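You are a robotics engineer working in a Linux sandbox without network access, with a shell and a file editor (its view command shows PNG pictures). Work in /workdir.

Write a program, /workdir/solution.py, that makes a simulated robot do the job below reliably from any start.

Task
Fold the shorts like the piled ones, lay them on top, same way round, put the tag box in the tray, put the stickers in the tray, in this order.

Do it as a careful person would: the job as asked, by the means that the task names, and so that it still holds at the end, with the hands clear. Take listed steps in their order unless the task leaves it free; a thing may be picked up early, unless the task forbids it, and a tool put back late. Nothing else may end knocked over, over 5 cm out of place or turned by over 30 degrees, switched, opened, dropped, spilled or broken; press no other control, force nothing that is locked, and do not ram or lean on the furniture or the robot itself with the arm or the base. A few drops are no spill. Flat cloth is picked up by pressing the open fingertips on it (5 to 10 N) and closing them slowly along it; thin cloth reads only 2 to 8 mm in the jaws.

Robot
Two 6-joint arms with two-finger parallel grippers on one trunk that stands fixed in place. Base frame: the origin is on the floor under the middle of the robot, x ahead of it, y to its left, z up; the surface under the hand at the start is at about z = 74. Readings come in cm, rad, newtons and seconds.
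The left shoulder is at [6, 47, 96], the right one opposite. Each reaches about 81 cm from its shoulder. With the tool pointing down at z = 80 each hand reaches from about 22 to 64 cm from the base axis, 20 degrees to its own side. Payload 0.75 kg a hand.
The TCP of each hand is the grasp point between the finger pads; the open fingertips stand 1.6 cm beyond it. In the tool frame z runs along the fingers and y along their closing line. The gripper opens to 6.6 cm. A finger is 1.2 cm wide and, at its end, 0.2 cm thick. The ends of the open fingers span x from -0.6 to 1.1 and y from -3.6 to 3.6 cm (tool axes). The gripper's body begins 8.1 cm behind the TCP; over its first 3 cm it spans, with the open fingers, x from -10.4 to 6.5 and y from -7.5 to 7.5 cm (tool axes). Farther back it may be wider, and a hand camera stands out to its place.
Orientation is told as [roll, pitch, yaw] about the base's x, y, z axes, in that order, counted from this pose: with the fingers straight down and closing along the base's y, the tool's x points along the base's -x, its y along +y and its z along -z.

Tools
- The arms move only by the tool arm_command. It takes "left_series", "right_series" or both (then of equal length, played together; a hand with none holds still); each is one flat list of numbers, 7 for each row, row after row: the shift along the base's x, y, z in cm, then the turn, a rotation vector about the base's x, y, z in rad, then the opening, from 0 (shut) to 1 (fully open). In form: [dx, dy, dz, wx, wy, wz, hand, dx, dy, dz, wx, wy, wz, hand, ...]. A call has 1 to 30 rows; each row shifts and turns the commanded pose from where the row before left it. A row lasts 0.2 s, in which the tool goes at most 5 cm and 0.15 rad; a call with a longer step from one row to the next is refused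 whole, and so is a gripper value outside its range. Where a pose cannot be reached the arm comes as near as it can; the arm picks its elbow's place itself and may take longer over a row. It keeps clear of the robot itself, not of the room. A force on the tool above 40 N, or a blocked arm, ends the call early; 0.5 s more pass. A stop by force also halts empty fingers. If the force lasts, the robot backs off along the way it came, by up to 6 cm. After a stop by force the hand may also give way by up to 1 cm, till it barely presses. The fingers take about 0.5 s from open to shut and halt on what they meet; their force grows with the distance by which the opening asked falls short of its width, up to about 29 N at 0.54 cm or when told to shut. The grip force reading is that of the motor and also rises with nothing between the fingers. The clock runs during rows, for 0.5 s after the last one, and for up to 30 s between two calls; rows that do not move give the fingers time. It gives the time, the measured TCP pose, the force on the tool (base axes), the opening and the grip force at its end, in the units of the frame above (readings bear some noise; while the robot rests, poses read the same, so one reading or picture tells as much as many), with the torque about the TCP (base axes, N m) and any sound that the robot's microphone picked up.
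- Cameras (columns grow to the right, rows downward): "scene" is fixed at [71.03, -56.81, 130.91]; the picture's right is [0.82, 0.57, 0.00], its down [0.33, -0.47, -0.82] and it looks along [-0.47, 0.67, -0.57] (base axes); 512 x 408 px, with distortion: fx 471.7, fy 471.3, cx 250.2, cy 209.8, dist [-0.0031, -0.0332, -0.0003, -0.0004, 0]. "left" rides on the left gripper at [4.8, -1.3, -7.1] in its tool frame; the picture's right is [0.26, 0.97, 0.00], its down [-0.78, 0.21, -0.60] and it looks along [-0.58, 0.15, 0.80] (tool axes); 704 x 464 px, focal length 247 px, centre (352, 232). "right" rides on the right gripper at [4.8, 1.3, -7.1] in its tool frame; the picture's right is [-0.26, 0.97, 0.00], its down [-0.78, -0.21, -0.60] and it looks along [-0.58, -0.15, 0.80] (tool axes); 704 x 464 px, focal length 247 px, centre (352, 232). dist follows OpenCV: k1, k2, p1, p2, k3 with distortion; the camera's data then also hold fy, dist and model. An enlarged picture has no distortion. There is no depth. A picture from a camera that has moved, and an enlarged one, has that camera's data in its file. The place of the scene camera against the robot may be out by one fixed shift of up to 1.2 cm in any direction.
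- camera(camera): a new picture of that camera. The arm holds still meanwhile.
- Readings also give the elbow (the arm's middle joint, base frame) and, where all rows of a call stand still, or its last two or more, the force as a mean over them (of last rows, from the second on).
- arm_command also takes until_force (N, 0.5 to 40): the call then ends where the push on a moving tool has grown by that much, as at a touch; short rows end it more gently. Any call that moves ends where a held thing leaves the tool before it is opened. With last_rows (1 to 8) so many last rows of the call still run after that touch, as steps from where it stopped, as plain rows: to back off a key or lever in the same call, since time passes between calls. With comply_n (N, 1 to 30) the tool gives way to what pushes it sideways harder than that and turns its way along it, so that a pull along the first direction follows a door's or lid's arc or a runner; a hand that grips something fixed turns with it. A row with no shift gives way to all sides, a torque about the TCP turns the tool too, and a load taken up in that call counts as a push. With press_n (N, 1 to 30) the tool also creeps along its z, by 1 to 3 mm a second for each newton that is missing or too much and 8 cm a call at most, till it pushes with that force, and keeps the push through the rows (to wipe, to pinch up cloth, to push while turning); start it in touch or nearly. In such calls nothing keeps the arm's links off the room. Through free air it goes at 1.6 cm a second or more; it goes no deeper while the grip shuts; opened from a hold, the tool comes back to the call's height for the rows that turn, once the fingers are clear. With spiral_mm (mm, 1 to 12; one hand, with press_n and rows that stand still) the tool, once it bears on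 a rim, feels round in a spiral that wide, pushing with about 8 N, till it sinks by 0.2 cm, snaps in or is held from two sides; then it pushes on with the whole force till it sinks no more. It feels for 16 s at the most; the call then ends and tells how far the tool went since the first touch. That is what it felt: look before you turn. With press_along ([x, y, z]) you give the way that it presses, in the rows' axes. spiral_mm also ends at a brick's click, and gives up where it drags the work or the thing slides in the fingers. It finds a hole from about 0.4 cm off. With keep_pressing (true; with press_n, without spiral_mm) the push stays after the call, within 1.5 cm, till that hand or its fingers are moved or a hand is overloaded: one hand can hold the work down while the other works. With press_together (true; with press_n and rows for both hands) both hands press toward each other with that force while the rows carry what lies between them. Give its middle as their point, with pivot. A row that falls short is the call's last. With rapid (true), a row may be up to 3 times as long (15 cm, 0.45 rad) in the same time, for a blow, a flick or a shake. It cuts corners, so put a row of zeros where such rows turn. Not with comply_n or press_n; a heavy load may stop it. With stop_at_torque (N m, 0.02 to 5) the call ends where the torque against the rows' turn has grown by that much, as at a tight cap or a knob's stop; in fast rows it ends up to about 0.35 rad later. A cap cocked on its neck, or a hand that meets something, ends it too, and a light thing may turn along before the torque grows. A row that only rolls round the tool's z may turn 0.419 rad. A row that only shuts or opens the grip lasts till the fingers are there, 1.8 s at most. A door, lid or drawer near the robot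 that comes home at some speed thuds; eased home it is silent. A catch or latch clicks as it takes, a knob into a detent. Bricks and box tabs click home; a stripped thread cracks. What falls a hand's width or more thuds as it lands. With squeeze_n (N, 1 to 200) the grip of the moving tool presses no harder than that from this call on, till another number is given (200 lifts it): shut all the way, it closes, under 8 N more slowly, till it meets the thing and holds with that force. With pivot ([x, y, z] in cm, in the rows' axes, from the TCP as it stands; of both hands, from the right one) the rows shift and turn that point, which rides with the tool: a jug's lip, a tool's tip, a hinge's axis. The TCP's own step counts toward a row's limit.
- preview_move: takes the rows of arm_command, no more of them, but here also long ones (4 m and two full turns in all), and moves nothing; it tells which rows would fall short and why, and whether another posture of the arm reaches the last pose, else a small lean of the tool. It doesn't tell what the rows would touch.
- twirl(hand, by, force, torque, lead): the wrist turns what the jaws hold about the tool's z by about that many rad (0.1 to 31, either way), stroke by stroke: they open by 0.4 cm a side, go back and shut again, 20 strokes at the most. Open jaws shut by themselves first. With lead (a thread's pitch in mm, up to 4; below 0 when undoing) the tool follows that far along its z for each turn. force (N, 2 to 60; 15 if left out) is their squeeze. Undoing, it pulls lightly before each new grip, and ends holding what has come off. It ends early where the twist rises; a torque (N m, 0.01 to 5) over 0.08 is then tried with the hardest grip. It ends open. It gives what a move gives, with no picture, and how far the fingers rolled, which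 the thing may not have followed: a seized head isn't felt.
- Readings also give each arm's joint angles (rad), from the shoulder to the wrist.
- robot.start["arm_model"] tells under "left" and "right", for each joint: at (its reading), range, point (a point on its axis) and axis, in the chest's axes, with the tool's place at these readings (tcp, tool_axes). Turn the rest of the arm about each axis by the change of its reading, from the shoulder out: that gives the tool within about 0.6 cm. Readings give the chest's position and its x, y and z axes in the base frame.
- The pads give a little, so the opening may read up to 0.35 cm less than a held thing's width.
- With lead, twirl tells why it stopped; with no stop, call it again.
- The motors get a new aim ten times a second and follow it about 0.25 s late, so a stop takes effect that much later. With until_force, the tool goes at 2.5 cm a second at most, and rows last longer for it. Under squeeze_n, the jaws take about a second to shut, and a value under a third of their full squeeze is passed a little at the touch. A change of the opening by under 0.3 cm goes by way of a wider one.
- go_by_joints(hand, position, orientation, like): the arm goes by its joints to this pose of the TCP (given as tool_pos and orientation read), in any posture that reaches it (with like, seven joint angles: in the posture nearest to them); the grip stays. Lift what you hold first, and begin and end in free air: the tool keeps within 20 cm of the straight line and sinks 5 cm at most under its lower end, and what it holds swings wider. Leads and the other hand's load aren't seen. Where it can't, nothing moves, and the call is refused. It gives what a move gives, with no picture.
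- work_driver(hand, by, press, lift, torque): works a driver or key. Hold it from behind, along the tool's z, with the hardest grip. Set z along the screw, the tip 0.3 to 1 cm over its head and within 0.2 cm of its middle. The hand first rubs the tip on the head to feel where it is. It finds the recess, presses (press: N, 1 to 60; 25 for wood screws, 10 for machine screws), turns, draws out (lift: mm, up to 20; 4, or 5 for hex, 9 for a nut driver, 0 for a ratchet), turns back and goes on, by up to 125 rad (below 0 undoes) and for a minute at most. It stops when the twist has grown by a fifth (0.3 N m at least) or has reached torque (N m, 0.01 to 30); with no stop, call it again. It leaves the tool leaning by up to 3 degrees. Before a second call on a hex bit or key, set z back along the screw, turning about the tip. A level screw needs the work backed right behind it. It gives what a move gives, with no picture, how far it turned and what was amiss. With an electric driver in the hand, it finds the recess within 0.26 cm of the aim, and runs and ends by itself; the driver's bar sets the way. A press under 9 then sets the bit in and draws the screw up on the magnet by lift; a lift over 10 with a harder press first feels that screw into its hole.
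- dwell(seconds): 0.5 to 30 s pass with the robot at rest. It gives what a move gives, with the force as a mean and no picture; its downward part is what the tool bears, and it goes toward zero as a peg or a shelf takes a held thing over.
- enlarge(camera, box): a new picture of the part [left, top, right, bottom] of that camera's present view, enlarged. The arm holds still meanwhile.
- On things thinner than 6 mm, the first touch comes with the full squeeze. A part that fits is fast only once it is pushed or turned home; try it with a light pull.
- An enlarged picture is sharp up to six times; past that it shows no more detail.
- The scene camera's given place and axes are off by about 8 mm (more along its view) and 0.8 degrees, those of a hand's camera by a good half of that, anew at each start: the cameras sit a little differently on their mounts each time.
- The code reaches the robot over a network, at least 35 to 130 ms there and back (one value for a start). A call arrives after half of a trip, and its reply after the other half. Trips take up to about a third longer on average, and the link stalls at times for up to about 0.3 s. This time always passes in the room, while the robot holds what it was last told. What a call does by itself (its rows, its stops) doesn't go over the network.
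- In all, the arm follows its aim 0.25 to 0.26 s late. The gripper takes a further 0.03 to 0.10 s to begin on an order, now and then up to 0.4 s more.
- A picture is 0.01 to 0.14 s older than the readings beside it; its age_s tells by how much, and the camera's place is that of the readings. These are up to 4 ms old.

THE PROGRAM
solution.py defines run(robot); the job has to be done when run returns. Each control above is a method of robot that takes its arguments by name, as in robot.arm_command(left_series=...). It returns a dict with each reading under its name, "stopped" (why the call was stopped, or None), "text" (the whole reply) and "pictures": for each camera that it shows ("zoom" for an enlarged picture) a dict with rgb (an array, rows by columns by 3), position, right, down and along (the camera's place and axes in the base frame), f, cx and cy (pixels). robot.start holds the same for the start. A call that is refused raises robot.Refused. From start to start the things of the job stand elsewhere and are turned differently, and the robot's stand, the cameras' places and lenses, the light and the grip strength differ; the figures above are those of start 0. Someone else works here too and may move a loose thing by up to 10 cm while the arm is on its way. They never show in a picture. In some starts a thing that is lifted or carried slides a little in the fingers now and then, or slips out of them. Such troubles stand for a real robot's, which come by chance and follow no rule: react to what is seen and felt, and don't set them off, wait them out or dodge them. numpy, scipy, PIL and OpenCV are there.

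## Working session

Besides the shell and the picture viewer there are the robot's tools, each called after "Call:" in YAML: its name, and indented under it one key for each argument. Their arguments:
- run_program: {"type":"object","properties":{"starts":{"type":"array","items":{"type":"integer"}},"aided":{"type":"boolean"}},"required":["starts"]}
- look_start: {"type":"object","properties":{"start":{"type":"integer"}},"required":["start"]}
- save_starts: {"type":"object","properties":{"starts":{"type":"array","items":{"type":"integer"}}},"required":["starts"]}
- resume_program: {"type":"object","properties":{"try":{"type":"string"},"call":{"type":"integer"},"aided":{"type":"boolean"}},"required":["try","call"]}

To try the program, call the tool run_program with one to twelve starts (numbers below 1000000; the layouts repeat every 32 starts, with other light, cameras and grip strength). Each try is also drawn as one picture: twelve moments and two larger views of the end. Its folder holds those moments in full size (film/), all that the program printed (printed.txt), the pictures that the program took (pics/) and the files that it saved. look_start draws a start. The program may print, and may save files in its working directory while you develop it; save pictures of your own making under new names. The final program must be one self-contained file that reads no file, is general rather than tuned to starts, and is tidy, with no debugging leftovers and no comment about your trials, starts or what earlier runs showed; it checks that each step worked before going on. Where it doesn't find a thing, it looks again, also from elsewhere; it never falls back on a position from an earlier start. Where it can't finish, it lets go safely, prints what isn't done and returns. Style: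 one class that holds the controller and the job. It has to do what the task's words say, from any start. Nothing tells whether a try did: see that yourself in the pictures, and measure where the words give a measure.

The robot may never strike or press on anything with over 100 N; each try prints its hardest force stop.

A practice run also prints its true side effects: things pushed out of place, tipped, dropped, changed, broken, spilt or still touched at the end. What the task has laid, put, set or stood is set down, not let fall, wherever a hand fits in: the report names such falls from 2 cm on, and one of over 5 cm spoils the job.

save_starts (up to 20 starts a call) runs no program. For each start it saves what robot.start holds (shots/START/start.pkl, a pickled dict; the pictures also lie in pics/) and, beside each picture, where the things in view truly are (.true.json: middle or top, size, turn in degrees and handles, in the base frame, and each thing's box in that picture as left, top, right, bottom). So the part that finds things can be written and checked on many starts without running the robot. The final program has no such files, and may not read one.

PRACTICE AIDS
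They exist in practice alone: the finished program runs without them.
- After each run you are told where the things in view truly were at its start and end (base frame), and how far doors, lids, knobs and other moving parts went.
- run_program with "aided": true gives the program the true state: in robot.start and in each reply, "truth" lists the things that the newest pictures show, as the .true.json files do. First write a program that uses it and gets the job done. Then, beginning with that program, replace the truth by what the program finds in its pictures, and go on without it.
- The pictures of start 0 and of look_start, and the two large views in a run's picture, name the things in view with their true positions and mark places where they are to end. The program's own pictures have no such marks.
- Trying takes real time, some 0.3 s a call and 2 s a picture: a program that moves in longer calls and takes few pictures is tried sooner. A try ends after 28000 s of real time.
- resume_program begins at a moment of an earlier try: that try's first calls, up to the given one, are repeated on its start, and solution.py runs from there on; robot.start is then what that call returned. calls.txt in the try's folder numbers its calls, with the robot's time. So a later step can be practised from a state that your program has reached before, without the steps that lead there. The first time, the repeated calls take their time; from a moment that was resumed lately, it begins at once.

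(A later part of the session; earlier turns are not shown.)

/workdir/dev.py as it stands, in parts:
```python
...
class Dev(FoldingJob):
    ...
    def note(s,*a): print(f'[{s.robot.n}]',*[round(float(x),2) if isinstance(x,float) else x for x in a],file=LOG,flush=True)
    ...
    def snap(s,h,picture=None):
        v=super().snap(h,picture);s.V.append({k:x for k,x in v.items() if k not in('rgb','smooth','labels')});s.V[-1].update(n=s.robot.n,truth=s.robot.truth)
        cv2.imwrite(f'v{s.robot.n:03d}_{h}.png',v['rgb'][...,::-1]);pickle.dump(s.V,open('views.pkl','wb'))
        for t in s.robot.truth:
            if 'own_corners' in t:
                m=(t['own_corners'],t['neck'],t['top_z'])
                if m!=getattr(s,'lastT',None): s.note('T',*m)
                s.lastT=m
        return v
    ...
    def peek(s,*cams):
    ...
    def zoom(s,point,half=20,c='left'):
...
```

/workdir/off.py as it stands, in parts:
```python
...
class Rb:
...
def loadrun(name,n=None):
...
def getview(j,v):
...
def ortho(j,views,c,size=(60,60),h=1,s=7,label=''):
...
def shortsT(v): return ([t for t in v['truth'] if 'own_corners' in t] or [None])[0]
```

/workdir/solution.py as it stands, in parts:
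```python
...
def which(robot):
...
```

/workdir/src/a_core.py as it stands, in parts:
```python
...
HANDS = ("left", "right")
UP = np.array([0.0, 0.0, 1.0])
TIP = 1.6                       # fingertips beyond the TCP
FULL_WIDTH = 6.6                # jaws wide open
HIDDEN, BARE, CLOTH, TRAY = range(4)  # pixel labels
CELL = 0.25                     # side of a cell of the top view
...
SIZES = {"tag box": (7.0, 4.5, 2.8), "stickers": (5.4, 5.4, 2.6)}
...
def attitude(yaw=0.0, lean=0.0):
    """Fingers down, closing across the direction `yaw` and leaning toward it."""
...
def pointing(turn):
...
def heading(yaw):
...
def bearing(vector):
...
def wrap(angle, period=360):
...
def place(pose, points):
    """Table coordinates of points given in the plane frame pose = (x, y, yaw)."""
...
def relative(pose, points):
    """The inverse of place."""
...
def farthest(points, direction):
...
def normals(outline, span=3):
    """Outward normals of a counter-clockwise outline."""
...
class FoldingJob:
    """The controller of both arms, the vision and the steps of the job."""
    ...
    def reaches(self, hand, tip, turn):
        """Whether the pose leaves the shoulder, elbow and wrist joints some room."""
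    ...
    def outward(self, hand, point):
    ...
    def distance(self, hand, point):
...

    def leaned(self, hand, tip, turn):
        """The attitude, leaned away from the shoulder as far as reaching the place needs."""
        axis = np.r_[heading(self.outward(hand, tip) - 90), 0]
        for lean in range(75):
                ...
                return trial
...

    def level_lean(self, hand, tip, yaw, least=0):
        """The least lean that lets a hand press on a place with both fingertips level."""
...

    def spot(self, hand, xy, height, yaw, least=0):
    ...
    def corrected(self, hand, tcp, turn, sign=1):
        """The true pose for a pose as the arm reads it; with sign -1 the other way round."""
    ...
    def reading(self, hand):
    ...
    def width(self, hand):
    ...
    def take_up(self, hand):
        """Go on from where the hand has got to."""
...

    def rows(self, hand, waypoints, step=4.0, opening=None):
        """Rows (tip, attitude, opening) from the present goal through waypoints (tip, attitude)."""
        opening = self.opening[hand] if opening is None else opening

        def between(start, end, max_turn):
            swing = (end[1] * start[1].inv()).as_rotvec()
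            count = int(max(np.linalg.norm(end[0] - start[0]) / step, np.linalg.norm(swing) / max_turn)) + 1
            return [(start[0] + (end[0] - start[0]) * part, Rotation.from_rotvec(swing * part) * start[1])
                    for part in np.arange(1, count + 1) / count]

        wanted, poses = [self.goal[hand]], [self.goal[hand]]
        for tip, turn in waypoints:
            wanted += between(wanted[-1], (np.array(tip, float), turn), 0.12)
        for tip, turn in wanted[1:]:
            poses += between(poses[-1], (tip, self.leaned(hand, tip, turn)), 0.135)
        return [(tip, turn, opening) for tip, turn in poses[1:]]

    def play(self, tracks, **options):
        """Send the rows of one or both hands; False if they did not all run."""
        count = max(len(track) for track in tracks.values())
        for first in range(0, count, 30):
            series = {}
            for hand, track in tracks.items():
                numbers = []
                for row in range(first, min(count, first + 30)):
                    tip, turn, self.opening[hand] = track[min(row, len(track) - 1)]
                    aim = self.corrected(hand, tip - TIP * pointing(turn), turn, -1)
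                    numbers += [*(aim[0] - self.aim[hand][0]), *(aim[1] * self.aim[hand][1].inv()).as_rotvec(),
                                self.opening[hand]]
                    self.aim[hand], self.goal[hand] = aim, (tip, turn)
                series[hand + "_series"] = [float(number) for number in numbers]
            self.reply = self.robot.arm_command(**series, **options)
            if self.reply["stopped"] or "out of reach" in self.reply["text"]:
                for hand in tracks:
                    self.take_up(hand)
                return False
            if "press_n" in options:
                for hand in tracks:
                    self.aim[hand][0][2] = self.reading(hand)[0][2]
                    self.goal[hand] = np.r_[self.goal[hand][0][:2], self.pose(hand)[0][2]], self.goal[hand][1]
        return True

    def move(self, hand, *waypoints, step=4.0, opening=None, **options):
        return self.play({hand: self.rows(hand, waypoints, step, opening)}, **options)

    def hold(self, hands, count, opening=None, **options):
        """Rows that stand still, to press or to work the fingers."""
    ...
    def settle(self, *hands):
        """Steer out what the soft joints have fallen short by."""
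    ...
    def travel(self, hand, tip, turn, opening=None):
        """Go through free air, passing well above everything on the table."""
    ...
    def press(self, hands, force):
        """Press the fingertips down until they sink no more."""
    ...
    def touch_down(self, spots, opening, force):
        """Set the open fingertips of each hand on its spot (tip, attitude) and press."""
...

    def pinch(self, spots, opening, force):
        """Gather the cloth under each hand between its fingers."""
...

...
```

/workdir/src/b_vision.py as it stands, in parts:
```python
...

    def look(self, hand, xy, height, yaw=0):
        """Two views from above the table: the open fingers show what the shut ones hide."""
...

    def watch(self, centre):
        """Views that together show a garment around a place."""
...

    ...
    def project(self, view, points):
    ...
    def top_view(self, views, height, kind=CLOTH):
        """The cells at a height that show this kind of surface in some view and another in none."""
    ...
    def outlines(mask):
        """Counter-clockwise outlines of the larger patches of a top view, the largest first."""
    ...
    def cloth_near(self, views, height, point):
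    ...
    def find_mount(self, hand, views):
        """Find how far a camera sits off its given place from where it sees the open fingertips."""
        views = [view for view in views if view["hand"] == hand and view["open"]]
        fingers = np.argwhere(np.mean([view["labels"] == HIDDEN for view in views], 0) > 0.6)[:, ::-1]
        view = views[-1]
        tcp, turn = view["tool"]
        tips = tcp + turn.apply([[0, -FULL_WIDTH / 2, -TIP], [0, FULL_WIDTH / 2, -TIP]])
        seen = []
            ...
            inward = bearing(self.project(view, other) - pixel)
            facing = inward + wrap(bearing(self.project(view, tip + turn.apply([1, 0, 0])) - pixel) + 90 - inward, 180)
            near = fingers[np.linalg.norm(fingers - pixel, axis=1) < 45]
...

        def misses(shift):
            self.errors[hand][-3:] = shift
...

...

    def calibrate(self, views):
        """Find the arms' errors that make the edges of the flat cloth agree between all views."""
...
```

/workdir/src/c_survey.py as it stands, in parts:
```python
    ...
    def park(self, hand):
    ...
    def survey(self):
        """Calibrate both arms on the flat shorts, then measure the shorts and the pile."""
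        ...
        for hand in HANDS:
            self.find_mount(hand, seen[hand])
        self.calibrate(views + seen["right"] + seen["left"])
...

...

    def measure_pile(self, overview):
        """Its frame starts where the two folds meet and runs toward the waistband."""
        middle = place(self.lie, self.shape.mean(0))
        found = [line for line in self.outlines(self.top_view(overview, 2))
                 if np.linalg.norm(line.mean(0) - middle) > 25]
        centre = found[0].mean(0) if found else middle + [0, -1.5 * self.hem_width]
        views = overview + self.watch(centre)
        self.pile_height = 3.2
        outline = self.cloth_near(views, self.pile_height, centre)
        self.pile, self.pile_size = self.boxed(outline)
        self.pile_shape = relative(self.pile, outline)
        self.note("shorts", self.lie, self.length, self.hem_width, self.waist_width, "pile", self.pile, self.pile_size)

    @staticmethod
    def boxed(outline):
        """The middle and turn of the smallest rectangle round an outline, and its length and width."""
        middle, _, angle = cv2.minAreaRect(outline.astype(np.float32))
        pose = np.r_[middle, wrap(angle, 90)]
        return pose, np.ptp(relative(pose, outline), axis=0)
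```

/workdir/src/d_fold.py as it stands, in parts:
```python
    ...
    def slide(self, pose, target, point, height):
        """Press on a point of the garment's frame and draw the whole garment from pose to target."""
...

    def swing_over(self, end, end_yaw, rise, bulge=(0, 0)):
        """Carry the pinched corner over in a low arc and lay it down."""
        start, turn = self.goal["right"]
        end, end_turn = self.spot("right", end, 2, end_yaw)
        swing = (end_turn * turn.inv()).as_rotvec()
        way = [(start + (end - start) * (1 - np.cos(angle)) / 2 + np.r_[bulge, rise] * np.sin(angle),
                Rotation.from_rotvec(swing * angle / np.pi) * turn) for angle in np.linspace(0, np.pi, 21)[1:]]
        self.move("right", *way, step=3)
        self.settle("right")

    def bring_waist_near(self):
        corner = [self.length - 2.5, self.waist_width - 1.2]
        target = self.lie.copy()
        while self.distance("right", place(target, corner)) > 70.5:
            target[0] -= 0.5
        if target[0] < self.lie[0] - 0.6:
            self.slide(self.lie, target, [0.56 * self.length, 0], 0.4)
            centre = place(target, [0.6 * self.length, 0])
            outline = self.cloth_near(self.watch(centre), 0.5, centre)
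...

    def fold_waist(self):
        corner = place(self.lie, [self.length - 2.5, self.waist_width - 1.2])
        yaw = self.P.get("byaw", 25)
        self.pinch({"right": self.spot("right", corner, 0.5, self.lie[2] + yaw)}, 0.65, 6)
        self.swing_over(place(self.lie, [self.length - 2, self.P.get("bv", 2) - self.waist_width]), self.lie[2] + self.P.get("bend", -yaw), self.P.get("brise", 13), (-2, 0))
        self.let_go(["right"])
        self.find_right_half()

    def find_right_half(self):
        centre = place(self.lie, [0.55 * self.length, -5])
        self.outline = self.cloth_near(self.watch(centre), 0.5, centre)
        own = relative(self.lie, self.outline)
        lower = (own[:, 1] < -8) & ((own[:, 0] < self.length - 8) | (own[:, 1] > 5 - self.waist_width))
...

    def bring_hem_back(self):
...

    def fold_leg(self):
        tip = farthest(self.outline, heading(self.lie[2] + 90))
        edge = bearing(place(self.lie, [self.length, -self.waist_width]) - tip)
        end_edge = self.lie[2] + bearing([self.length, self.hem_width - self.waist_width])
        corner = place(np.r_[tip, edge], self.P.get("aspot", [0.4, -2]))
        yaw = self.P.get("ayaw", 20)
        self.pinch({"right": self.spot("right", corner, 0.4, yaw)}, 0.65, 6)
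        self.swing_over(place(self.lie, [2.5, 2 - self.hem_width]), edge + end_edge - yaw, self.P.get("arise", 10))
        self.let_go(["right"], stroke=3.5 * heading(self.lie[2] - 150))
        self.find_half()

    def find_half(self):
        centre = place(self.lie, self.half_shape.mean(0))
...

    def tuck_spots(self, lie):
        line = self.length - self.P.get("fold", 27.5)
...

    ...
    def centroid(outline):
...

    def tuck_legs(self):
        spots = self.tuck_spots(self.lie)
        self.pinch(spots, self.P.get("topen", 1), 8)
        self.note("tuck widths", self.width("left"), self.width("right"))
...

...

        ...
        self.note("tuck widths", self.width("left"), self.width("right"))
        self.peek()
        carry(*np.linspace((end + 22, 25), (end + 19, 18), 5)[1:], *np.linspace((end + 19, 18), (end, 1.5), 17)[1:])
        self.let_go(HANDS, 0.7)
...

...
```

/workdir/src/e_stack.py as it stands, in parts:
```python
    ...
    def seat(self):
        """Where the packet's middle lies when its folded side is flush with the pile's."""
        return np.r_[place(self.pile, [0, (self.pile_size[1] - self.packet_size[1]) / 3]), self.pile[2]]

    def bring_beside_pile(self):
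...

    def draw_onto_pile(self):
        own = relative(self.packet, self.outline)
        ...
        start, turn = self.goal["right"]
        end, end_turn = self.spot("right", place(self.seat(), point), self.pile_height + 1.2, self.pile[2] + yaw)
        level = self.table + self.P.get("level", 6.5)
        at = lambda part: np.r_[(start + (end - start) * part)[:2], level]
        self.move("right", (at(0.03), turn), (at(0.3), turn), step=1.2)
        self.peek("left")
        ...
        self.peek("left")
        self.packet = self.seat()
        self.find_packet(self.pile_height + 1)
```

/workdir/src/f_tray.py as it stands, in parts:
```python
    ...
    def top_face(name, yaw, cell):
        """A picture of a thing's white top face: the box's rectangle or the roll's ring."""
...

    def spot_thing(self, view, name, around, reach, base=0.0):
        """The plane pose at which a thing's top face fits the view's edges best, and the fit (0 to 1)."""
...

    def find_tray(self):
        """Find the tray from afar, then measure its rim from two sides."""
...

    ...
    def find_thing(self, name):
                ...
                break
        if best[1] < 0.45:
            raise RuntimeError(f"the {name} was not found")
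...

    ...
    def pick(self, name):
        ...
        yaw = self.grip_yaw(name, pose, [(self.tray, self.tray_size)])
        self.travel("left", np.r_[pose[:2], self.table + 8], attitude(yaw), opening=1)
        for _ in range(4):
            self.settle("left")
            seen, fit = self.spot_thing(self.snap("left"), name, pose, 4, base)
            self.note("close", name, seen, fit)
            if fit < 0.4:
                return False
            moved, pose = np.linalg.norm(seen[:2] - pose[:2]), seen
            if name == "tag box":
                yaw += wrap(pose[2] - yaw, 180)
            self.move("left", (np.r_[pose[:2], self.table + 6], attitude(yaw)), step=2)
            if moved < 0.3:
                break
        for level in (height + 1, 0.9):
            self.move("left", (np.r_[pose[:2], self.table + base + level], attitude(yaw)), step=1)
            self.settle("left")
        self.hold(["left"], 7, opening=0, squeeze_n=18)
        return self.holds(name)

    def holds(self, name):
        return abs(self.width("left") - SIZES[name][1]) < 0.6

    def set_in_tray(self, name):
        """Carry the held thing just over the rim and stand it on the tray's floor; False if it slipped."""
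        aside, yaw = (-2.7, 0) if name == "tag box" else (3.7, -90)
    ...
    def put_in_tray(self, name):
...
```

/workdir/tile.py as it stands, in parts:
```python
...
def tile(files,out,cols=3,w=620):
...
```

View /workdir/view/t.png

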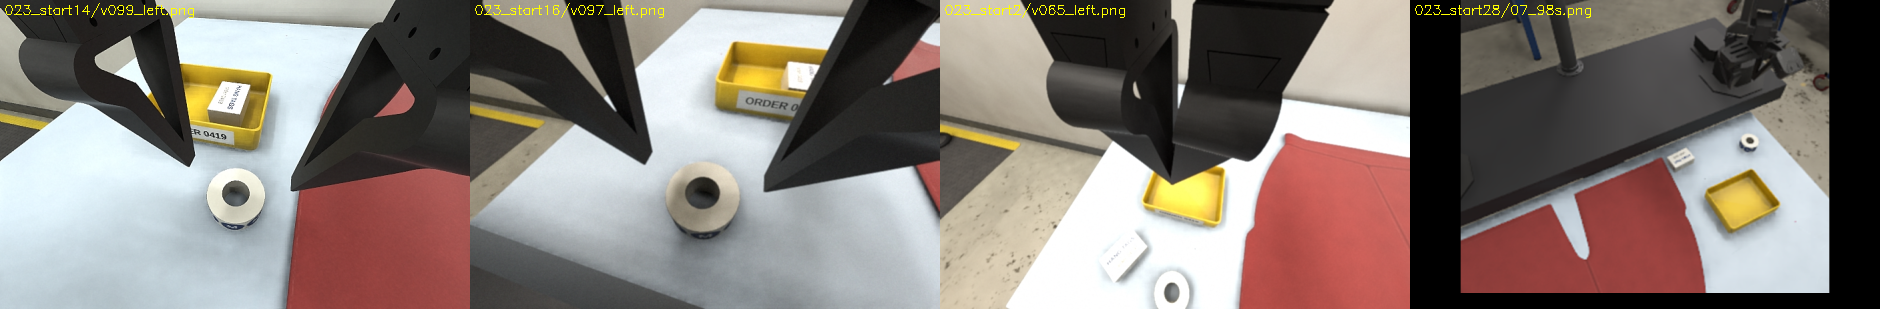

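```bash
cd /workdir && python3 - <<'EOF'
s=open('src/b_vision.py').read()
s=s.replace('''        fingers = np.argwhere(np.mean([view["labels"] == HIDDEN for view in views], 0) > 0.6)[:, ::-1]
''','''        dark = np.all([view["labels"] == HIDDEN for view in views], 0)
        fingers = np.argwhere(ndimage.binary_opening(dark, iterations=2))[:, ::-1]
''').replace("[[0, -FULL_WIDTH / 2, -TIP], [0, FULL_WIDTH / 2, -TIP]]","[[-0.3, side * FULL_WIDTH / 2, -TIP] for side in (-1, 1)]")
open('src/b_vision.py','w').write(s)
s=open('src/c_survey.py').read().replace("self.find_mount(hand, seen[hand])","self.find_mount(hand, views + seen[hand])");open('src/c_survey.py','w').write(s)
s=open('src/f_tray.py').read()
a=s.index("    def spot_thing");b=s.index("    def find_tray")
s=s[:a]+'''    @staticmethod
    def edge_field(picture):
        """The strength of a picture's edges and their direction, whichever side is the brighter."""
        slopes = np.gradient(picture)
        angle = 2 * np.arctan2(*slopes)
        return np.hypot(*slopes), np.array([np.cos(angle), np.sin(angle)])

    def spot_thing(self, view, name, around, reach, base=0.0):
        """The plane pose at which a thing's top face fits the view's edges best, and the fit (0 to 1)."""
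        cell = CELL / 2
        steps = np.arange(-reach - 5, reach + 5, cell)
        cells = np.stack(np.broadcast_arrays(around[0] + steps[None], around[1] + steps[:, None],
                                             self.table + base + SIZES[name][2]), -1)
        pixels = np.clip(self.project(view, cells), -9, 9999).astype(np.float32)
        white = cv2.remap(view["smooth"].min(2), pixels, None, cv2.INTER_LINEAR, borderMode=cv2.BORDER_REPLICATE)
        pale = (view["labels"] <= BARE) & (view["smooth"].min(2) > 0.3 * white.max())
        pale = cv2.remap(pale.astype(np.float32), pixels, None, cv2.INTER_NEAREST)
        ink = cv2.morphologyEx(white, cv2.MORPH_BLACKHAT, np.ones((13, 13), np.uint8))
        ink = np.clip(ink / 10 - 0.5, 0, 1) * cv2.erode(cv2.dilate(pale, np.ones((7, 7))), np.ones((15, 15)))
        strength, seen = self.edge_field(cv2.GaussianBlur(white, (0, 0), 1))
        seen *= strength / (strength + 1.5)
        within = np.linalg.norm(cells[..., :2] - around[:2], axis=-1) < reach
        best = (None, -1.0)
        for yaw in range(0, 180, 4 if name == "tag box" else 180):
            face = self.top_face(name, yaw, cell)
            strength, wanted = self.edge_field(face)
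            fit = sum(cv2.filter2D(*pair[:1], -1, pair[1] * strength / strength.sum()) for pair in zip(seen, wanted))
            fit *= within * cv2.filter2D(pale, -1, face / face.sum())
            if name == "tag box":
                label = cv2.erode(face, np.ones((11, 11)))
                fit *= np.minimum(cv2.filter2D(ink, -1, label / label.sum()) / 0.08, 1)
            if fit.max() > best[1]:
                best = np.r_[cells.reshape(-1, 3)[fit.argmax(), :2], yaw], fit.max()
        return best

'''.replace("cv2.filter2D(*pair[:1], -1, pair[1] * strength / strength.sum()) for pair in zip(seen, wanted)","cv2.filter2D(seen[i], -1, wanted[i] * strength / strength.sum()) for i in (0, 1)")+s[b:]
open('src/f_tray.py','w').write(s)
EOF
cat > det2.py <<'EOF'
from off import *
np.set_printoptions(precision=1)
for d in sorted(glob.glob('runs/023_*')):
    j=loadrun(d[5:]);V=[getview(j,v) for v in j.V];j.errors={h:np.zeros(15) for h in HANDS};W=[v for v in V if v['n']<=38]
    m=[j.find_mount(h,W) for h in HANDS];mt=np.r_[j.errors['left'][12:],j.errors['right'][12:]];r=j.calibrate(W)
    print(d[9:],mt,np.abs(m).max().round(1),r[0].round(3))
    for name in SIZES:
        good=[];bad=[];E=[]
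        for v in [v for v in V if v['n']>46][:22]:
            T={t['name']:t for t in v['truth']};c=np.array(T[name]['centre']) if name in T else np.zeros(3);b=.4*(c[2]>75.55)
            close=v['position'][2]<97 and name in T and np.linalg.norm(v['tool'][0][:2]-c[:2])<2.5
            p,f=j.spot_thing(v,name,c if close else j.tray[:2]+[-8,2],4 if close else 26,b);e=np.linalg.norm(p[:2]-c[:2])
            if close: E.append(f"{p[:2]-c[:2]}{f:.2f}")
            else: (good if e<1.5 else bad).append(int(100*f))
        print('  ',name[:3],'good',sorted(good)[:4],'bad',sorted(bad)[-3:],*E)
EOF
time python3 det2.py | sed 's/  */ /g;s/\[ /[/g'
```

```text
start1 [-0. -0.1 -0.4 -0.1 0. 0.4] 1.4 0.06
 tag good [46, 69, 71, 79] bad [35, 36, 37] [-0.4 0.1]0.82 [-0.4 0.1]0.93
 sti good [62, 62, 86, 87] bad [27, 33] [-0.2 0.1]0.86 [-0.2 0.1]0.83
start13 [0.3 0.1 -0.1 -0.2 -0.3 0.6] 0.2 0.058
 tag good [35, 35, 42, 84] bad [36, 37, 38] [0. -0.1]0.79 [0.1 0. ]0.66 [0. -0.1]0.93
 sti good [39, 86, 87, 87] bad [23, 28] [0. -0.1]0.75 [-0.1 -0.4]0.93
start14 [-0.9 0.1 0.4 0.6 -0.3 -0.2] 0.5 0.074
 tag good [84, 84, 85, 85] bad [38, 41] [0.6 -0.1]0.87 [0.6 -0.2]0.86 [0.8 -0.1]0.94
 sti good [89, 89, 89, 89] bad [26, 33, 33] [0.8 -0.1]0.87 [0.9 -0.1]0.84
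start16 [-0.1 0. -0.9 -0.2 -0. 0.7] 1.2 0.073
 tag good [53, 79, 82, 84] bad [8, 8, 51] [0.5 0. ]0.76 [0.5 0. ]0.71 [0.4 -0.1]0.90
 sti good [62, 64, 65, 67] bad [33, 33, 33] [0.4 0. ]0.65 [0.4 0. ]0.57
start18 [0.4 0.2 -1.4 0.1 0.2 -0.9] 4.5 0.058
 tag good [69, 84, 85, 85] bad [30, 37] [0. -0.1]0.85 [-0.1 -0.1]0.83 [-0.1 0. ]0.93
 sti good [35, 81, 85, 87] bad [30, 30, 30] [0. 0.]0.80 [0. 0.]0.77 [-0.1 0. ]0.93
start2 [-0.4 -0. 0.5 -0.2 -0.1 0. ] 0.7 0.085
 tag good [56, 62, 62, 63] bad [25, 27, 41] [0. 0.1]0.77 [0.1 0.2]0.95
 sti good [32, 41, 42, 43] bad [33] [0.2 0. ]0.78
start21 [0.5 -0.2 -0.3 0. 0.2 0.3] 1.2 0.058
 tag good [79, 86, 86, 86] bad [4, 32, 35] [-0.4 -0.1]0.84 [-0.4 0.1]0.95
 sti good [87, 88, 90, 90] bad [31, 31, 34] [-0.4 0. ]0.76 [-0.4 0. ]0.94
start28 [-0.3 0.4 -0.1 0.3 0.5 -0.2] 0.7 0.066
 tag good [85, 85, 85, 85] bad [35, 37, 38] [0. -0.5]0.84 [0. -0.5]0.83 [0. -0.5]0.84
 sti good [83, 83, 83, 83] bad [30, 30, 31]
start3 [-0.1 -0.1 0.3 0.4 0.3 -0.3] 0.9 0.065
 tag good [53, 69, 82, 85] bad [32, 37, 37] [0.4 0. ]0.83 [0.4 0. ]0.80 [0.4 0. ]0.92
 sti good [38, 59, 60, 61] bad [29, 32, 33] [0.5 0. ]0.83
start30 [-0.3 0.1 0.4 0.3 0.2 -0.2] 0.8 0.062
 tag good [34, 83, 84, 84] bad [35, 35, 36] [-0.1 -0.2]0.79 [-0.1 -0.2]0.75 [-0.1 -0.2]0.77 [-0.1 -0.2]0.67 [-0.2 -0.2]0.92
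 sti good [86, 87, 87, 87] bad [25, 26, 27]
real	6m18.611s
user	6m30.716s
sys	0m0.888s
```

```bash
cd /workdir && grep -rh -i -m2 "preview\|would fall\|all rows" runs/00*/printed.txt | cut -c1-330 | head -5; cat > pv.py <<'EOF'
from off import *
ims=[]
for name in ('023_start2','023_start3'):
    j=loadrun(name);V=[v for v in j.V if 38<v['n']<=46];P=sorted([t for t in V[-1]['truth'] if t['name'].startswith('folded')],key=lambda t:-t['centre'][2])
    for W in (V[:2],V[2:]):
        im,px=ortho(j,W,P[0]['centre'],(38,40),2.8,12,name)
        for t,col in zip(P,((0,255,0),(255,128,0))): cv2.polylines(im,[px(place(np.r_[t['centre'][:2],t['yaw']+90],np.array([[1,1],[1,-1],[-1,-1],[-1,1]])*[13.9,15.85]))],True,col,1)
        cv2.polylines(im,[px(place(j.pile,j.pile_shape))],True,(0,255,255),1);ims.append(im)
tile(ims,'view/t.png',4,480)
EOF
python3 pv.py
```

```text
{'stopped': None, 'text': 'right hand would fall short: row 1 (row 1: the arm is stretched; short by 26.0 cm and 0.227 rad; no clear posture reaches the last pose from here)', 'right hand would fall short': 'row 1 (row 1: the arm is stretched; short by 26.0 cm and 0.227 rad; no clear posture reaches the last pose from here)', 't
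```

View /workdir/view/t.png

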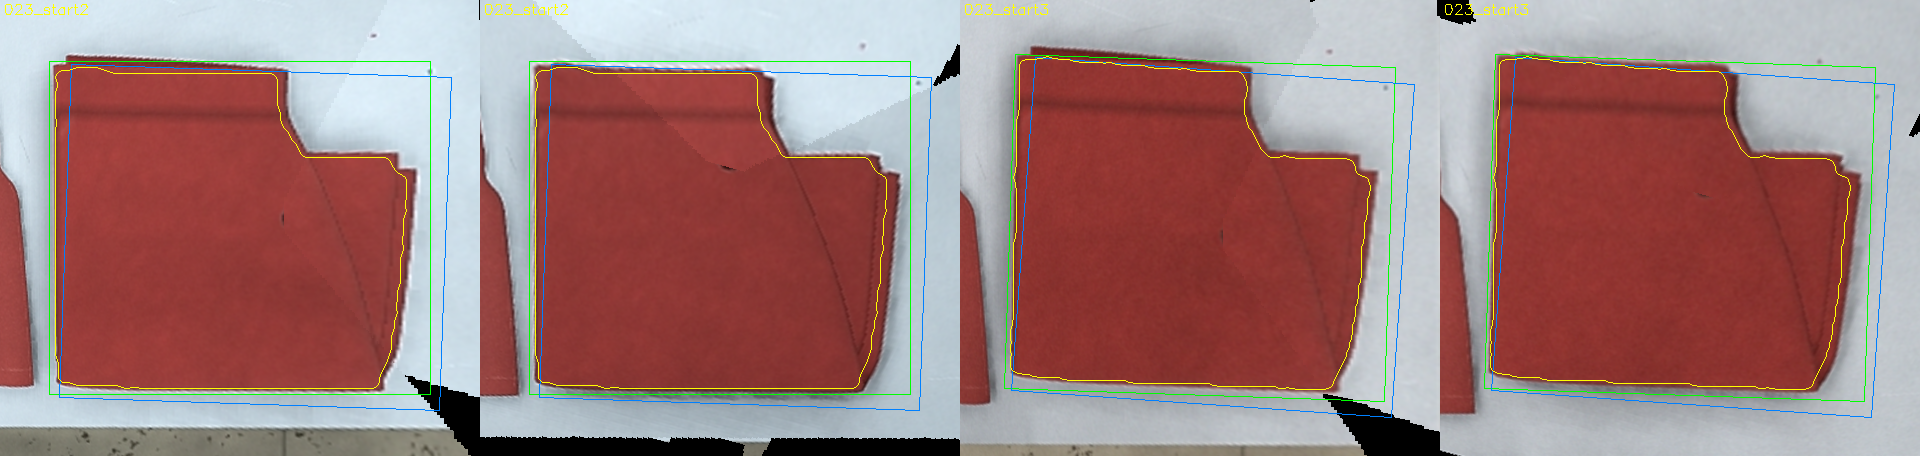

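```bash
cd /workdir && grep -h STOP runs/01[78]*/log.txt | cut -c1-150 | head; grep -E 'folded half|packet' runs/018_start{14,26,1,2,10}/log.txt | cut -c10-; python3 - <<'EOF'
from off import *
j=FoldingJob(Rb(0))
for z in (76,85,92,99,104):
    o=[]
    for r in (66,70,72,74,75,76,77):
        try: o.append(round(np.degrees(np.arccos(-pointing(j.leaned('left',np.r_[j.shoulder['left'][:2]+r*heading(-55),z],attitude(-90,25)))[2]))))
        except RuntimeError: o.append(None)
    print(z,o)
EOF
```

```text
[39] STOP None right hand out of reach, approached as far as the arm can: row 10 (row 10: joint 5 at its end (1 is at the shoulder); short by 0.5 cm a
[39] STOP None right hand out of reach, approached as far as the arm can: row 11 (row 11: joint 5 at its end (1 is at the shoulder); short by 1.0 cm a
[144] STOP stopped in row 2 (right hand): the held thing left the tool; the commanded pose is now the measured one stopped in row 2 (right hand): the 
[156] STOP None right hand out of reach, approached as far as the arm can: row 8 (row 8: joint 5 at its end (1 is at the shoulder); short by 1.0 cm an
[143] STOP stopped in row 3 (right hand): the held thing left the tool; the commanded pose is now the measured one stopped in row 3 (right hand): the 
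[39] STOP None right hand out of reach, approached as far as the arm can: row 14 (row 14: the arm is stretched; short by 0.9 cm and 0.035 rad)
[156] STOP stopped in row 15 (left hand): the force on the tool passed its limit at 40 N (the readings are from after the stop); the commanded pose is
[39] STOP None right hand out of reach, approached as far as the arm can: row 14 (row 14: the arm is stretched; short by 1.9 cm and 0.07 rad)
[44] STOP stopped in row 12 (right hand): the arm was blocked; the commanded pose is now the measured one stops so far: 1 stopped in row 12 (right han
[45] STOP None right hand out of reach, approached as far as the arm can: row 1 (row 1: joint 3, 5 at its end (1 is at the shoulder); short by 3.7 cm 
start14/log.txt:[87] folded half [ 25.6 -39.5   8.9] [-6.4 -5.6 -0.8  2.5  3. ]
start14/log.txt:[106] folded half [ 13.9  -6.1 -12. ] [-1.2 -0.8 -0.3  0.4  0.5]
start26/log.txt:[85] folded half [ 25.8 -38.4   0.3] [-1.  -0.8 -0.4  0.1  0.9]
start26/log.txt:[102] folded half [11.8 -7.1 -4.5] [-1.  -0.8 -0.3  0.5  0.9]
start26/log.txt:[124] packet [ 39.7 -25.1  -4.1] [29.6 30.5]
start1/log.txt:[120] folded half [ 28.6 -26.4   0.6] [-0.6 -0.4  0.1  0.7  1.2]
start1/log.txt:[138] folded half [29.6  2.6 -3.2] [-3.9 -2.7 -0.1  0.8  1.1]
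start1/log.txt:[161] packet [ 42.7 -14.2  -4.7] [29. 32.]
start2/log.txt:[123] folded half [ 29.7 -16.    0.3] [-2.5 -1.1 -0.1  0.4  0.7]
start2/log.txt:[143] folded half [33.6 11.  -7.2] [-10.2  -9.4  -0.4   0.6   1.3]
start2/log.txt:[166] packet [ 42.4  -6.6 -14. ] [28.7 32.8]
start10/log.txt:[120] folded half [ 25.1 -34.1   3.6] [-0.7 -0.4 -0.   0.6  0.8]
start10/log.txt:[137] folded half [23.  -2.3 -4.3] [-0.7 -0.4 -0.   0.8  1. ]
start10/log.txt:[157] packet [ 40.1 -21.   -7.5] [30.6 32.2]
76 [25, 37, 47, None, None, None, None]
85 [25, 35, 40, 47, 49, 54, 62]
92 [28, 37, 43, 49, 52, 56, 60]
99 [33, 43, 48, 54, 57, 61, 65]
104 [38, 48, 53, 59, 62, 66, 70]
```

```bash
cd /workdir && python3 - <<'EOF'
def sub(f,a,b,new):
    s=open(f).read();i=s.index(a);k=s.index(b,i) if b else len(s);open(f,'w').write(s[:i]+new+s[k:])
A='src/a_core.py'
sub(A,"    def leaned(","    def level_lean",'''    def tilts(self, hand, point):
        """Ever larger turns that lean the fingers away from the shoulder."""
        axis = np.r_[heading(self.outward(hand, point) - 90), 0]
        return (Rotation.from_rotvec(np.radians(lean) * axis) for lean in range(75))

    def leaned(self, hand, tip, turn):
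        """The attitude, leaned as far as reaching the place needs."""
        for tilt in self.tilts(hand, tip):
            if self.reaches(hand, tip, tilt * turn):
                return tilt * turn
        raise RuntimeError(f"the {hand} hand cannot reach {np.round(tip)}")

''')
sub(A,"    def rows(","    def move(",'''    def rows(self, hand, waypoints, step=4.0, opening=None):
        """Rows (tip, attitude, opening) from the present goal through waypoints (tip, attitude)."""
        track = []
        for (start, start_turn), (end, end_turn) in zip([self.goal[hand], *waypoints], waypoints):
            swing = (end_turn * start_turn.inv()).as_rotvec()
            count = int(max(np.linalg.norm(end - start) / step, np.linalg.norm(swing) / 0.12)) + 1
            for part in np.arange(1, count + 1) / count:
                tip = start + (end - start) * part
                track.append((tip, self.leaned(hand, tip, Rotation.from_rotvec(swing * part) * start_turn),
                              self.opening[hand] if opening is None else opening))
        return track

    def step_to(self, hand, tip, turn):
        """The pose to command for a true pose, and the shift and turn from the present command."""
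        aim = self.corrected(hand, tip - TIP * pointing(turn), turn, -1)
        return aim, np.r_[aim[0] - self.aim[hand][0], (aim[1] * self.aim[hand][1].inv()).as_rotvec()]

    def play(self, tracks, **options):
        """Send the rows of one or both hands; False if they did not all run."""
        series = {hand + "_series": [] for hand in tracks}
        total = 0
        for index in range(max(len(track) for track in tracks.values())):
            steps = {}
            for hand, track in tracks.items():
                tip, turn, self.opening[hand] = track[min(index, len(track) - 1)]
                self.goal[hand] = tip, turn
                self.aim[hand], steps[hand] = self.step_to(hand, tip, turn)
            parts = int(max((np.linalg.norm(step.reshape(2, 3), axis=1) / ROW_LIMITS).max() for step in steps.values())) + 1
            total += parts
            for hand, step in steps.items():
                series[hand + "_series"] += np.r_[step / parts, self.opening[hand]].tolist() * parts
        for first in range(0, total, 30):
            self.reply = self.robot.arm_command(
                **{name: numbers[7 * first:7 * (first + 30)] for name, numbers in series.items()}, **options)
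            if self.reply["stopped"] or "out of reach" in self.reply["text"]:
                for hand in tracks:
                    self.take_up(hand)
                return False
        if "press_n" in options:
            for hand in tracks:
                self.aim[hand][0][2] = self.reading(hand)[0][2]
                self.goal[hand] = np.r_[self.goal[hand][0][:2], self.pose(hand)[0][2]], self.goal[hand][1]
        return True

    def possible(self, hand, tip, turn):
        """Whether the robot would take up the pose, its own body considered."""
        row = np.r_[self.step_to(hand, tip, self.leaned(hand, tip, turn))[1], self.opening[hand]].tolist()
        return "fall short" not in self.robot.preview_move(**{hand + "_series": row})["text"]

''')
sub(A,"    def pinch(",None,'''    def gripping(self, *hands):
        return all(self.opening[hand] == 0 and self.width(hand) > 0.1 for hand in hands)

    def pinch(self, spots, opening, force):
        """Gather the cloth under each hand between its fingers; a hand that misses tries again."""
        for extra in (0, 1, 2):
            self.touch_down(spots, min(1, opening + 0.15 * extra), force + extra)
            for _ in range(3):
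                closing = {hand: [(*self.goal[hand], self.opening[hand] * part) for part in (0.75, 0.5, 0.25, 0, 0)]
                           for hand in spots}
                if self.play(closing, press_n=force + extra, press_along=[0, 0, -1]):
                    break
                self.opening.update({hand: np.clip(self.width(hand) / FULL_WIDTH, 0, 1) for hand in spots})
                self.press(list(spots), force + extra)
            self.hold(spots, 2, opening=0)
            spots = {hand: spot for hand, spot in spots.items() if not self.gripping(hand)}
            if not spots:
                return
            self.let_go(spots)
        raise RuntimeError("the fingers got no hold of the cloth")

    def let_go(self, hands, opening=0.6):
        """Open and withdraw."""
        self.hold(hands, 2, opening=opening)
        tracks = {}
        for hand in hands:
            tip, turn = self.goal[hand]
            back = tip - 3 * pointing(turn)
            tracks[hand] = self.rows(hand, [(back, turn), (back + 7 * UP, turn)], step=2)
        self.play(tracks)

''')
s=open(A).read().replace("HIDDEN, BARE,","ROW_LIMITS = (4.9, 0.147)       # longest shift and turn (rad) of a row\nHIDDEN, BARE,",1);open(A,'w').write(s)
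B='src/b_vision.py'
sub(B,"    def look(","    def watch",'''    def look(self, hand, xy, distance, yaw=0):
        """Two views with the fingers pointing at a place: the open ones show what the shut ones hide."""
        for tilt in self.tilts(hand, xy):
            tip, turn = np.r_[xy, self.table] + tilt.apply(distance * UP), tilt * attitude(yaw)
            if self.reaches(hand, tip, turn):
                break
        else:
            tip, turn = np.r_[xy, self.table + distance], attitude(yaw)
        self.travel(hand, tip, turn, opening=0)
        views = [self.snap(hand)]
        self.hold([hand], 1, opening=1)
        return views + [self.snap(hand)]

''')
sub(B,"            facing = inward","        def misses",'''            side = bearing(self.project(view, tip - turn.apply([1, 0, 0])) - pixel)
            near = fingers[np.linalg.norm(fingers - pixel, axis=1) < 45]
            seen.append(farthest(near, heading(side + 45 * np.sign(wrap(inward - side)))) if len(near) else pixel)

''')
s=open(B).read().replace("[[-0.3, side","[[-0.85, side").replace("from where it sees the open fingertips","from where it sees the fingertips' corners");open(B,'w').write(s)
sub('src/c_survey.py',"    def measure_pile(",None,'''    def measure_pile(self, overview):
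        """Its outline by sight, its height by a light touch."""
        middle = place(self.lie, self.shape.mean(0))
        found = [line for line in self.outlines(self.top_view(overview, 2))
                 if np.linalg.norm(line.mean(0) - middle) > 25]
        centre = found[0].mean(0) if found else middle + [0, -1.5 * self.hem_width]
        views = overview + self.watch(centre)
        centre = self.cloth_near(views, 2, centre).mean(0)
        if np.linalg.norm(centre - middle) < 25:
            raise RuntimeError("the pile was not found")
        self.touch_down({"right": self.spot("right", centre, 5, self.outward("right", centre))}, 1, 3)
        self.pile_height = self.pose("right")[0][2] - self.table
        self.let_go(["right"], 1)
        outline = self.cloth_near(views, self.pile_height - 0.5, centre)
        self.pile, self.pile_size = self.boxed(outline)
        self.pile_shape = relative(self.pile, outline)
        self.note("shorts", self.lie, self.length, self.hem_width, self.waist_width, "pile", self.pile, self.pile_size, self.pile_height)

    @staticmethod
    def boxed(outline):
        """The pose and size of the rectangle round an outline, squared to its near, left and far sides."""
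        yaw = wrap(cv2.minAreaRect(outline.astype(np.float32))[2], 90)
        facing = wrap(np.degrees(np.arctan2(*normals(outline, 6).T[::-1])) - yaw)
        square = (np.abs(wrap(facing, 90)) < 15) & (np.abs(facing + 90) > 45)
        yaw += wrap(facing[square], 90).sum() / (square.sum() + 1)
        own = relative(np.array([0, 0, yaw]), outline)
        return np.r_[place(np.array([0, 0, yaw]), (own.min(0) + own.max(0)) / 2), yaw], np.ptp(own, axis=0)

''')
D='src/d_fold.py'
sub(D,"    def swing_over","    def bring_waist_near",'''    def swing_over(self, end, end_yaw, rise, bulge=(0, 0)):
        """Carry the pinched corner over in a low arc and lay it down."""
        start, turn = self.goal["right"]
        end, end_turn = self.spot("right", end, 2, end_yaw)
        swing = (end_turn * turn.inv()).as_rotvec()
        way = [(start + (end - start) * (1 - np.cos(angle)) / 2 + np.r_[bulge, rise] * np.sin(angle),
                Rotation.from_rotvec(swing * angle / np.pi) * turn) for angle in np.linspace(0, np.pi, 21)[1:]]
        self.move("right", *way, step=3)
        self.settle("right")

    def wipe(self, stroke, height):
        """Release a corner and brush it flat with the inner finger."""
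        self.hold(["right"], 2, opening=0.5)
        tip, turn = self.goal["right"]
        self.move("right", (np.r_[tip[:2], self.table + height], turn), (np.r_[tip[:2] + stroke, self.table + height], turn), step=1)
        self.let_go(["right"], 0.5)

''')
sub(D,"    def fold_waist","    def find_right_half",'''    def fold_waist(self):
        corner = place(self.lie, [self.length - 2.5, self.waist_width - 1.2])
        yaw = self.P.get("byaw", 25)
        self.pinch({"right": self.spot("right", corner, 0.5, self.lie[2] + yaw)}, 0.65, 6)
        self.swing_over(place(self.lie, [self.length - self.P.get("bu", 1.5), self.P.get("bv", 1.2) - self.waist_width]), self.lie[2] + self.P.get("bend", -yaw), self.P.get("brise", 14), (-2, 0))
        if "bwipe" in self.P:
            self.wipe(4 * heading(self.lie[2] - 80), self.P["bwipe"])
        else:
            self.let_go(["right"])
        self.find_right_half()

''')
sub(D,"    def fold_leg","    def find_half",'''    def fold_leg(self):
        tip = farthest(self.outline, heading(self.lie[2] + 90))
        edge = bearing(place(self.lie, [self.length, -self.waist_width]) - tip)
        end_edge = self.lie[2] + bearing([self.length, self.hem_width - self.waist_width])
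        corner = place(np.r_[tip, edge], self.P.get("aspot", [0.8, -1.2]))
        yaw = self.P.get("ayaw", 15)
        self.pinch({"right": self.spot("right", corner, 0.4, yaw)}, 0.65, 6)
        self.swing_over(place(self.lie, [1.5, self.P.get("av", 0) - self.hem_width]), edge + end_edge - yaw, self.P.get("arise", 11))
        self.wipe(5.5 * heading(self.lie[2] - 130), self.P.get("awipe", 1.2))
        self.find_half()

''')
sub(D,"    def tuck_spots","    @staticmethod",'''    def tuck_points(self):
        """Where the hands take the cross fold, which leaves the top as long as the pile."""
        line = self.length - self.pile_size[0] + self.P.get("fold", 0.5)
        edge = self.half_shape[np.abs(self.half_shape[:, 0] - line) < 1, 1].min()
        skew = self.P.get("skew", 0.7)
        return [line - skew, -self.P.get("lin", 5)], [line + skew, edge + self.P.get("rin", 5)]

    def bring_between_hands(self):
        target = np.r_[self.first_lie[0] + 2, min(self.first_lie[1] + self.hem_width - 2, 5), 0]
        while self.distance("left", place(target, self.tuck_points()[0])) > 69:
            target[0] -= 0.5
        self.slide(self.lie, target, self.centroid(self.half_shape) + [1.2, 0], 1)
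        self.lie = target
        self.find_half()

''')
s=open(D).read().replace('''        spots = self.tuck_spots(self.lie)
''','''        spots = {hand: self.spot(hand, place(self.lie, point), 1, self.lie[2] + yaw, 20)
                 for hand, point, yaw in zip(HANDS, self.tuck_points(), (-90, 90))}
''').replace("        self.peek()\n","");open(D,'w').write(s)
sub('src/e_stack.py',"        self.move(\"right\", (at(0.03)","        self.packet = self.seat()",'''        self.move("right", (at(0.03), turn), (at(0.97), end_turn), (end, end_turn), step=1.2)
        self.settle("right")
        self.let_go(["right"], self.P.get("dlet", 0.6))
''')
s=open('src/e_stack.py').read().replace("self.pile_height + 1.2,","self.pile_height + 1.8,").replace("[0, (self.pile_size","[0.6, (self.pile_size");open('src/e_stack.py','w').write(s)
F='src/f_tray.py'
sub(F,"        self.travel(\"left\", np.r_[pose[:2], self.table + 8]","    def holds",'''        self.travel("left", np.r_[pose[:2], self.table + 8], attitude(yaw), opening=1)
        for _ in range(3):
            seen, fit = self.spot_thing(self.snap("left"), name, pose, 4, base)
            self.note("close", name, seen, fit)
            if fit < 0.45:
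                return False
            moved, pose = np.linalg.norm(seen[:2] - pose[:2]), seen
            if name == "tag box":
                yaw += wrap(pose[2] - yaw, 180)
            if moved < 1:
                break
            self.move("left", (np.r_[pose[:2], self.table + 8], attitude(yaw)))
        grip = np.r_[pose[:2], self.table + base + 0.9]
        for tilt in (0, 5, 10, 15):
            turn = attitude(0, -tilt) * attitude(yaw)
            if self.possible("left", grip - 0.3 * UP, turn):
                break
        for tip in (grip + (height + 0.2) * UP, grip):
            self.move("left", (tip, turn), step=1.2)
            self.settle("left")
        self.hold(["left"], 7, opening=0, squeeze_n=20)
        return self.holds(name)

''')
s=open(F).read().replace("if best[1] < 0.45:","if best[1] < 0.5:")
s+='''    # ------------------------------------------------------------------ the job

    def fold(self):
        self.survey()
        self.bring_waist_near()
        self.fold_waist()
        self.bring_hem_back()
        self.fold_leg()
        self.bring_between_hands()
        self.tuck_legs()

    def stack(self):
        self.bring_beside_pile()
        self.draw_onto_pile()
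        self.park("right")

    def withdraw(self):
        """Set down whatever is still held and take both hands away."""
        holding = [hand for hand in HANDS if self.gripping(hand)]
        if holding:
            self.press(holding, 3)
            self.let_go(holding, 1)
        for hand in HANDS:
            self.park(hand)

    def run(self):
        steps = [("fold the shorts", self.fold), ("lay them on the pile", self.stack),
                 ("put the tag box in the tray", lambda: self.put_in_tray("tag box")),
                 ("put the stickers in the tray", lambda: self.put_in_tray("stickers"))]
        try:
            while steps:
                steps[0][1]()
                steps.pop(0)
        except (RuntimeError, self.robot.Refused) as trouble:
            print(f"Stopped: {trouble}. Not done: {', '.join(name for name, _ in steps)}.")
        self.withdraw()
'''
open(F,'w').write(s)
s=open('dev.py').read()
s+='''    def show(s):
        s.park('right');s.travel('left',np.array([33,max(s.pile[1]+66,-14),112.]),attitude(-88,50),0);s.zoom(np.r_[s.pile[:2],77],24);s.park('left')
'''
open('dev.py','w').write(s)
EOF
cat > x3.py <<'EOF'
def run(robot):
    j=Dev(robot);k=which(robot)
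    j.P={0:{},3:dict(bwipe=1.8),16:dict(dyaw=60),28:dict(bwipe=1.8,dyaw=60),14:{},1:dict(awipe=1.5),2:dict(bwipe=1.5,awipe=1.5),6:dict(dyaw=60,dopen=.6),21:dict(dopen=.6),30:dict(bu=.5)}[k]
    j.steps('survey','bring_waist_near','fold_waist','bring_hem_back','fold_leg','bring_between_hands','tuck_legs','bring_beside_pile','draw_onto_pile','show')
    if k in(28,14): j.steps(('put_in_tray','tag box'),('put_in_tray','stickers'))
EOF
cat > rep.py <<'EOF'
# rep.py RUN : truth measures per stage
from off import *
import re
np.set_printoptions(precision=1)
f=lambda a:re.sub(r' +',' ',str(np.array(a))).replace('[ ','[')
for d in sorted(glob.glob(f'runs/{sys.argv[1]}_*')):
    j=loadrun(d[5:]);L=open(d+'/log.txt').read();M={m[1]:int(m[0]) for m in re.findall(r'\[(\d+)\] ===== (\S+)',L)}
    T=lambda n:[shortsT(v) for v in j.V if v['n']<=M[n] and shortsT(v)][-1]
    o=[d[9:],str(j.P).replace("'",'').replace(' ','')]
    if 'fold_leg' in M:
        t=T('fold_leg');C=np.array(t['own_corners']);fr=np.r_[0,0,bearing(C[2]-C[1])-13.9];c=relative(fr,C[:,:2])
        o+=['A',f([*(c[0]-c[1]),C[0,2]-74]),'B',f([*(c[3]-c[2]),C[3,2]-74]),'top',f(t['top_z']-74)[:3]]
    if 'tuck_legs' in M:
        p=re.findall(r'packet \[.*\] (\[.*\])',L);o+=['pk',p[0]]
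    if 'draw_onto_pile' in M:
        t=T('draw_onto_pile');P=max([q for v in j.V for q in v['truth'] if q['name'].startswith('folded')],key=lambda q:q['centre'][2]);fr=np.r_[P['centre'][:2],P['yaw']+90]
        c=relative(fr,np.array(t['own_corners']+[t['neck']]+t['corners'])[:,:2])
        o+=['\n    hem',f(c[0]),f(c[1]),'waist',f(c[2]),f(c[3]),'neck',f(c[4]),'fold',f(farthest(c,heading(135))),f(farthest(c,heading(-135))),'OUT far/left/near/right',f(np.r_[c.max(0),-c.min(0)]-[13.9,15.85]*2),'h',round(t['top_z']-77.2,1),t['lies_open']]
    print(*o)
    for l in L.split('\n'):
        if 'STOP' in l or 'Error' in l or 'Refused' in l: print('    !',l[:150])
EOF
sed -i 's/-\[13.9,15.85\]\*2/-np.array([13.9,15.85]*2)/' rep.py
python3 mk2.py x3.py; cat > det3.py <<'EOF'
from off import *
np.set_printoptions(precision=1)
for d in sorted(glob.glob('runs/023_*')):
    j=loadrun(d[5:]);W=[getview(j,v) for v in j.V if v['n']<=38];j.errors={h:np.zeros(15) for h in HANDS}
    m=[j.find_mount(h,W) for h in HANDS];print(np.r_[j.errors['left'][12:],j.errors['right'][12:]],np.abs(m).max().round(1),j.boxed(place(j.pile,j.pile_shape))[0],end=';')
EOF
python3 det3.py
```

```text
[-0.1 -0.1 -0.4 -0.2  0.   0.3] 1.5 [ 51.5 -77.7  -0.7];[ 0.2  0.1 -0.2 -0.3 -0.3  0.5] 0.8 [ 37.3 -79.1  -0.8];[-1.   0.1  0.4  0.5 -0.2 -0.3] 1.3 [ 44.1 -86.2   8. ];[-0.2 -0.  -0.9 -0.3  0.   0.6] 2.0 [ 35.1 -81.7  -7.5];[ 0.3  0.2 -1.5  0.1  0.2 -0.8] 2.6 [ 39.2 -76.5  -0. ];[-0.5 -0.   0.4 -0.3 -0.1 -0.1] 1.5 [ 43.9 -66.2  -0.7];[ 0.5 -0.2 -0.3 -0.1  0.3  0.2] 0.6 [ 43.  -66.5   5.6];[-0.4  0.3 -0.2  0.2  0.5 -0.3] 1.5 [ 36.7 -66.1  -1.6];[-0.2 -0.2  0.3  0.2  0.3 -0.4] 0.3 [ 41.1 -71.3  -2.8];[-0.4  0.   0.3  0.2  0.2 -0.3] 1.1 [ 42.7 -86.2   4.5];
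```

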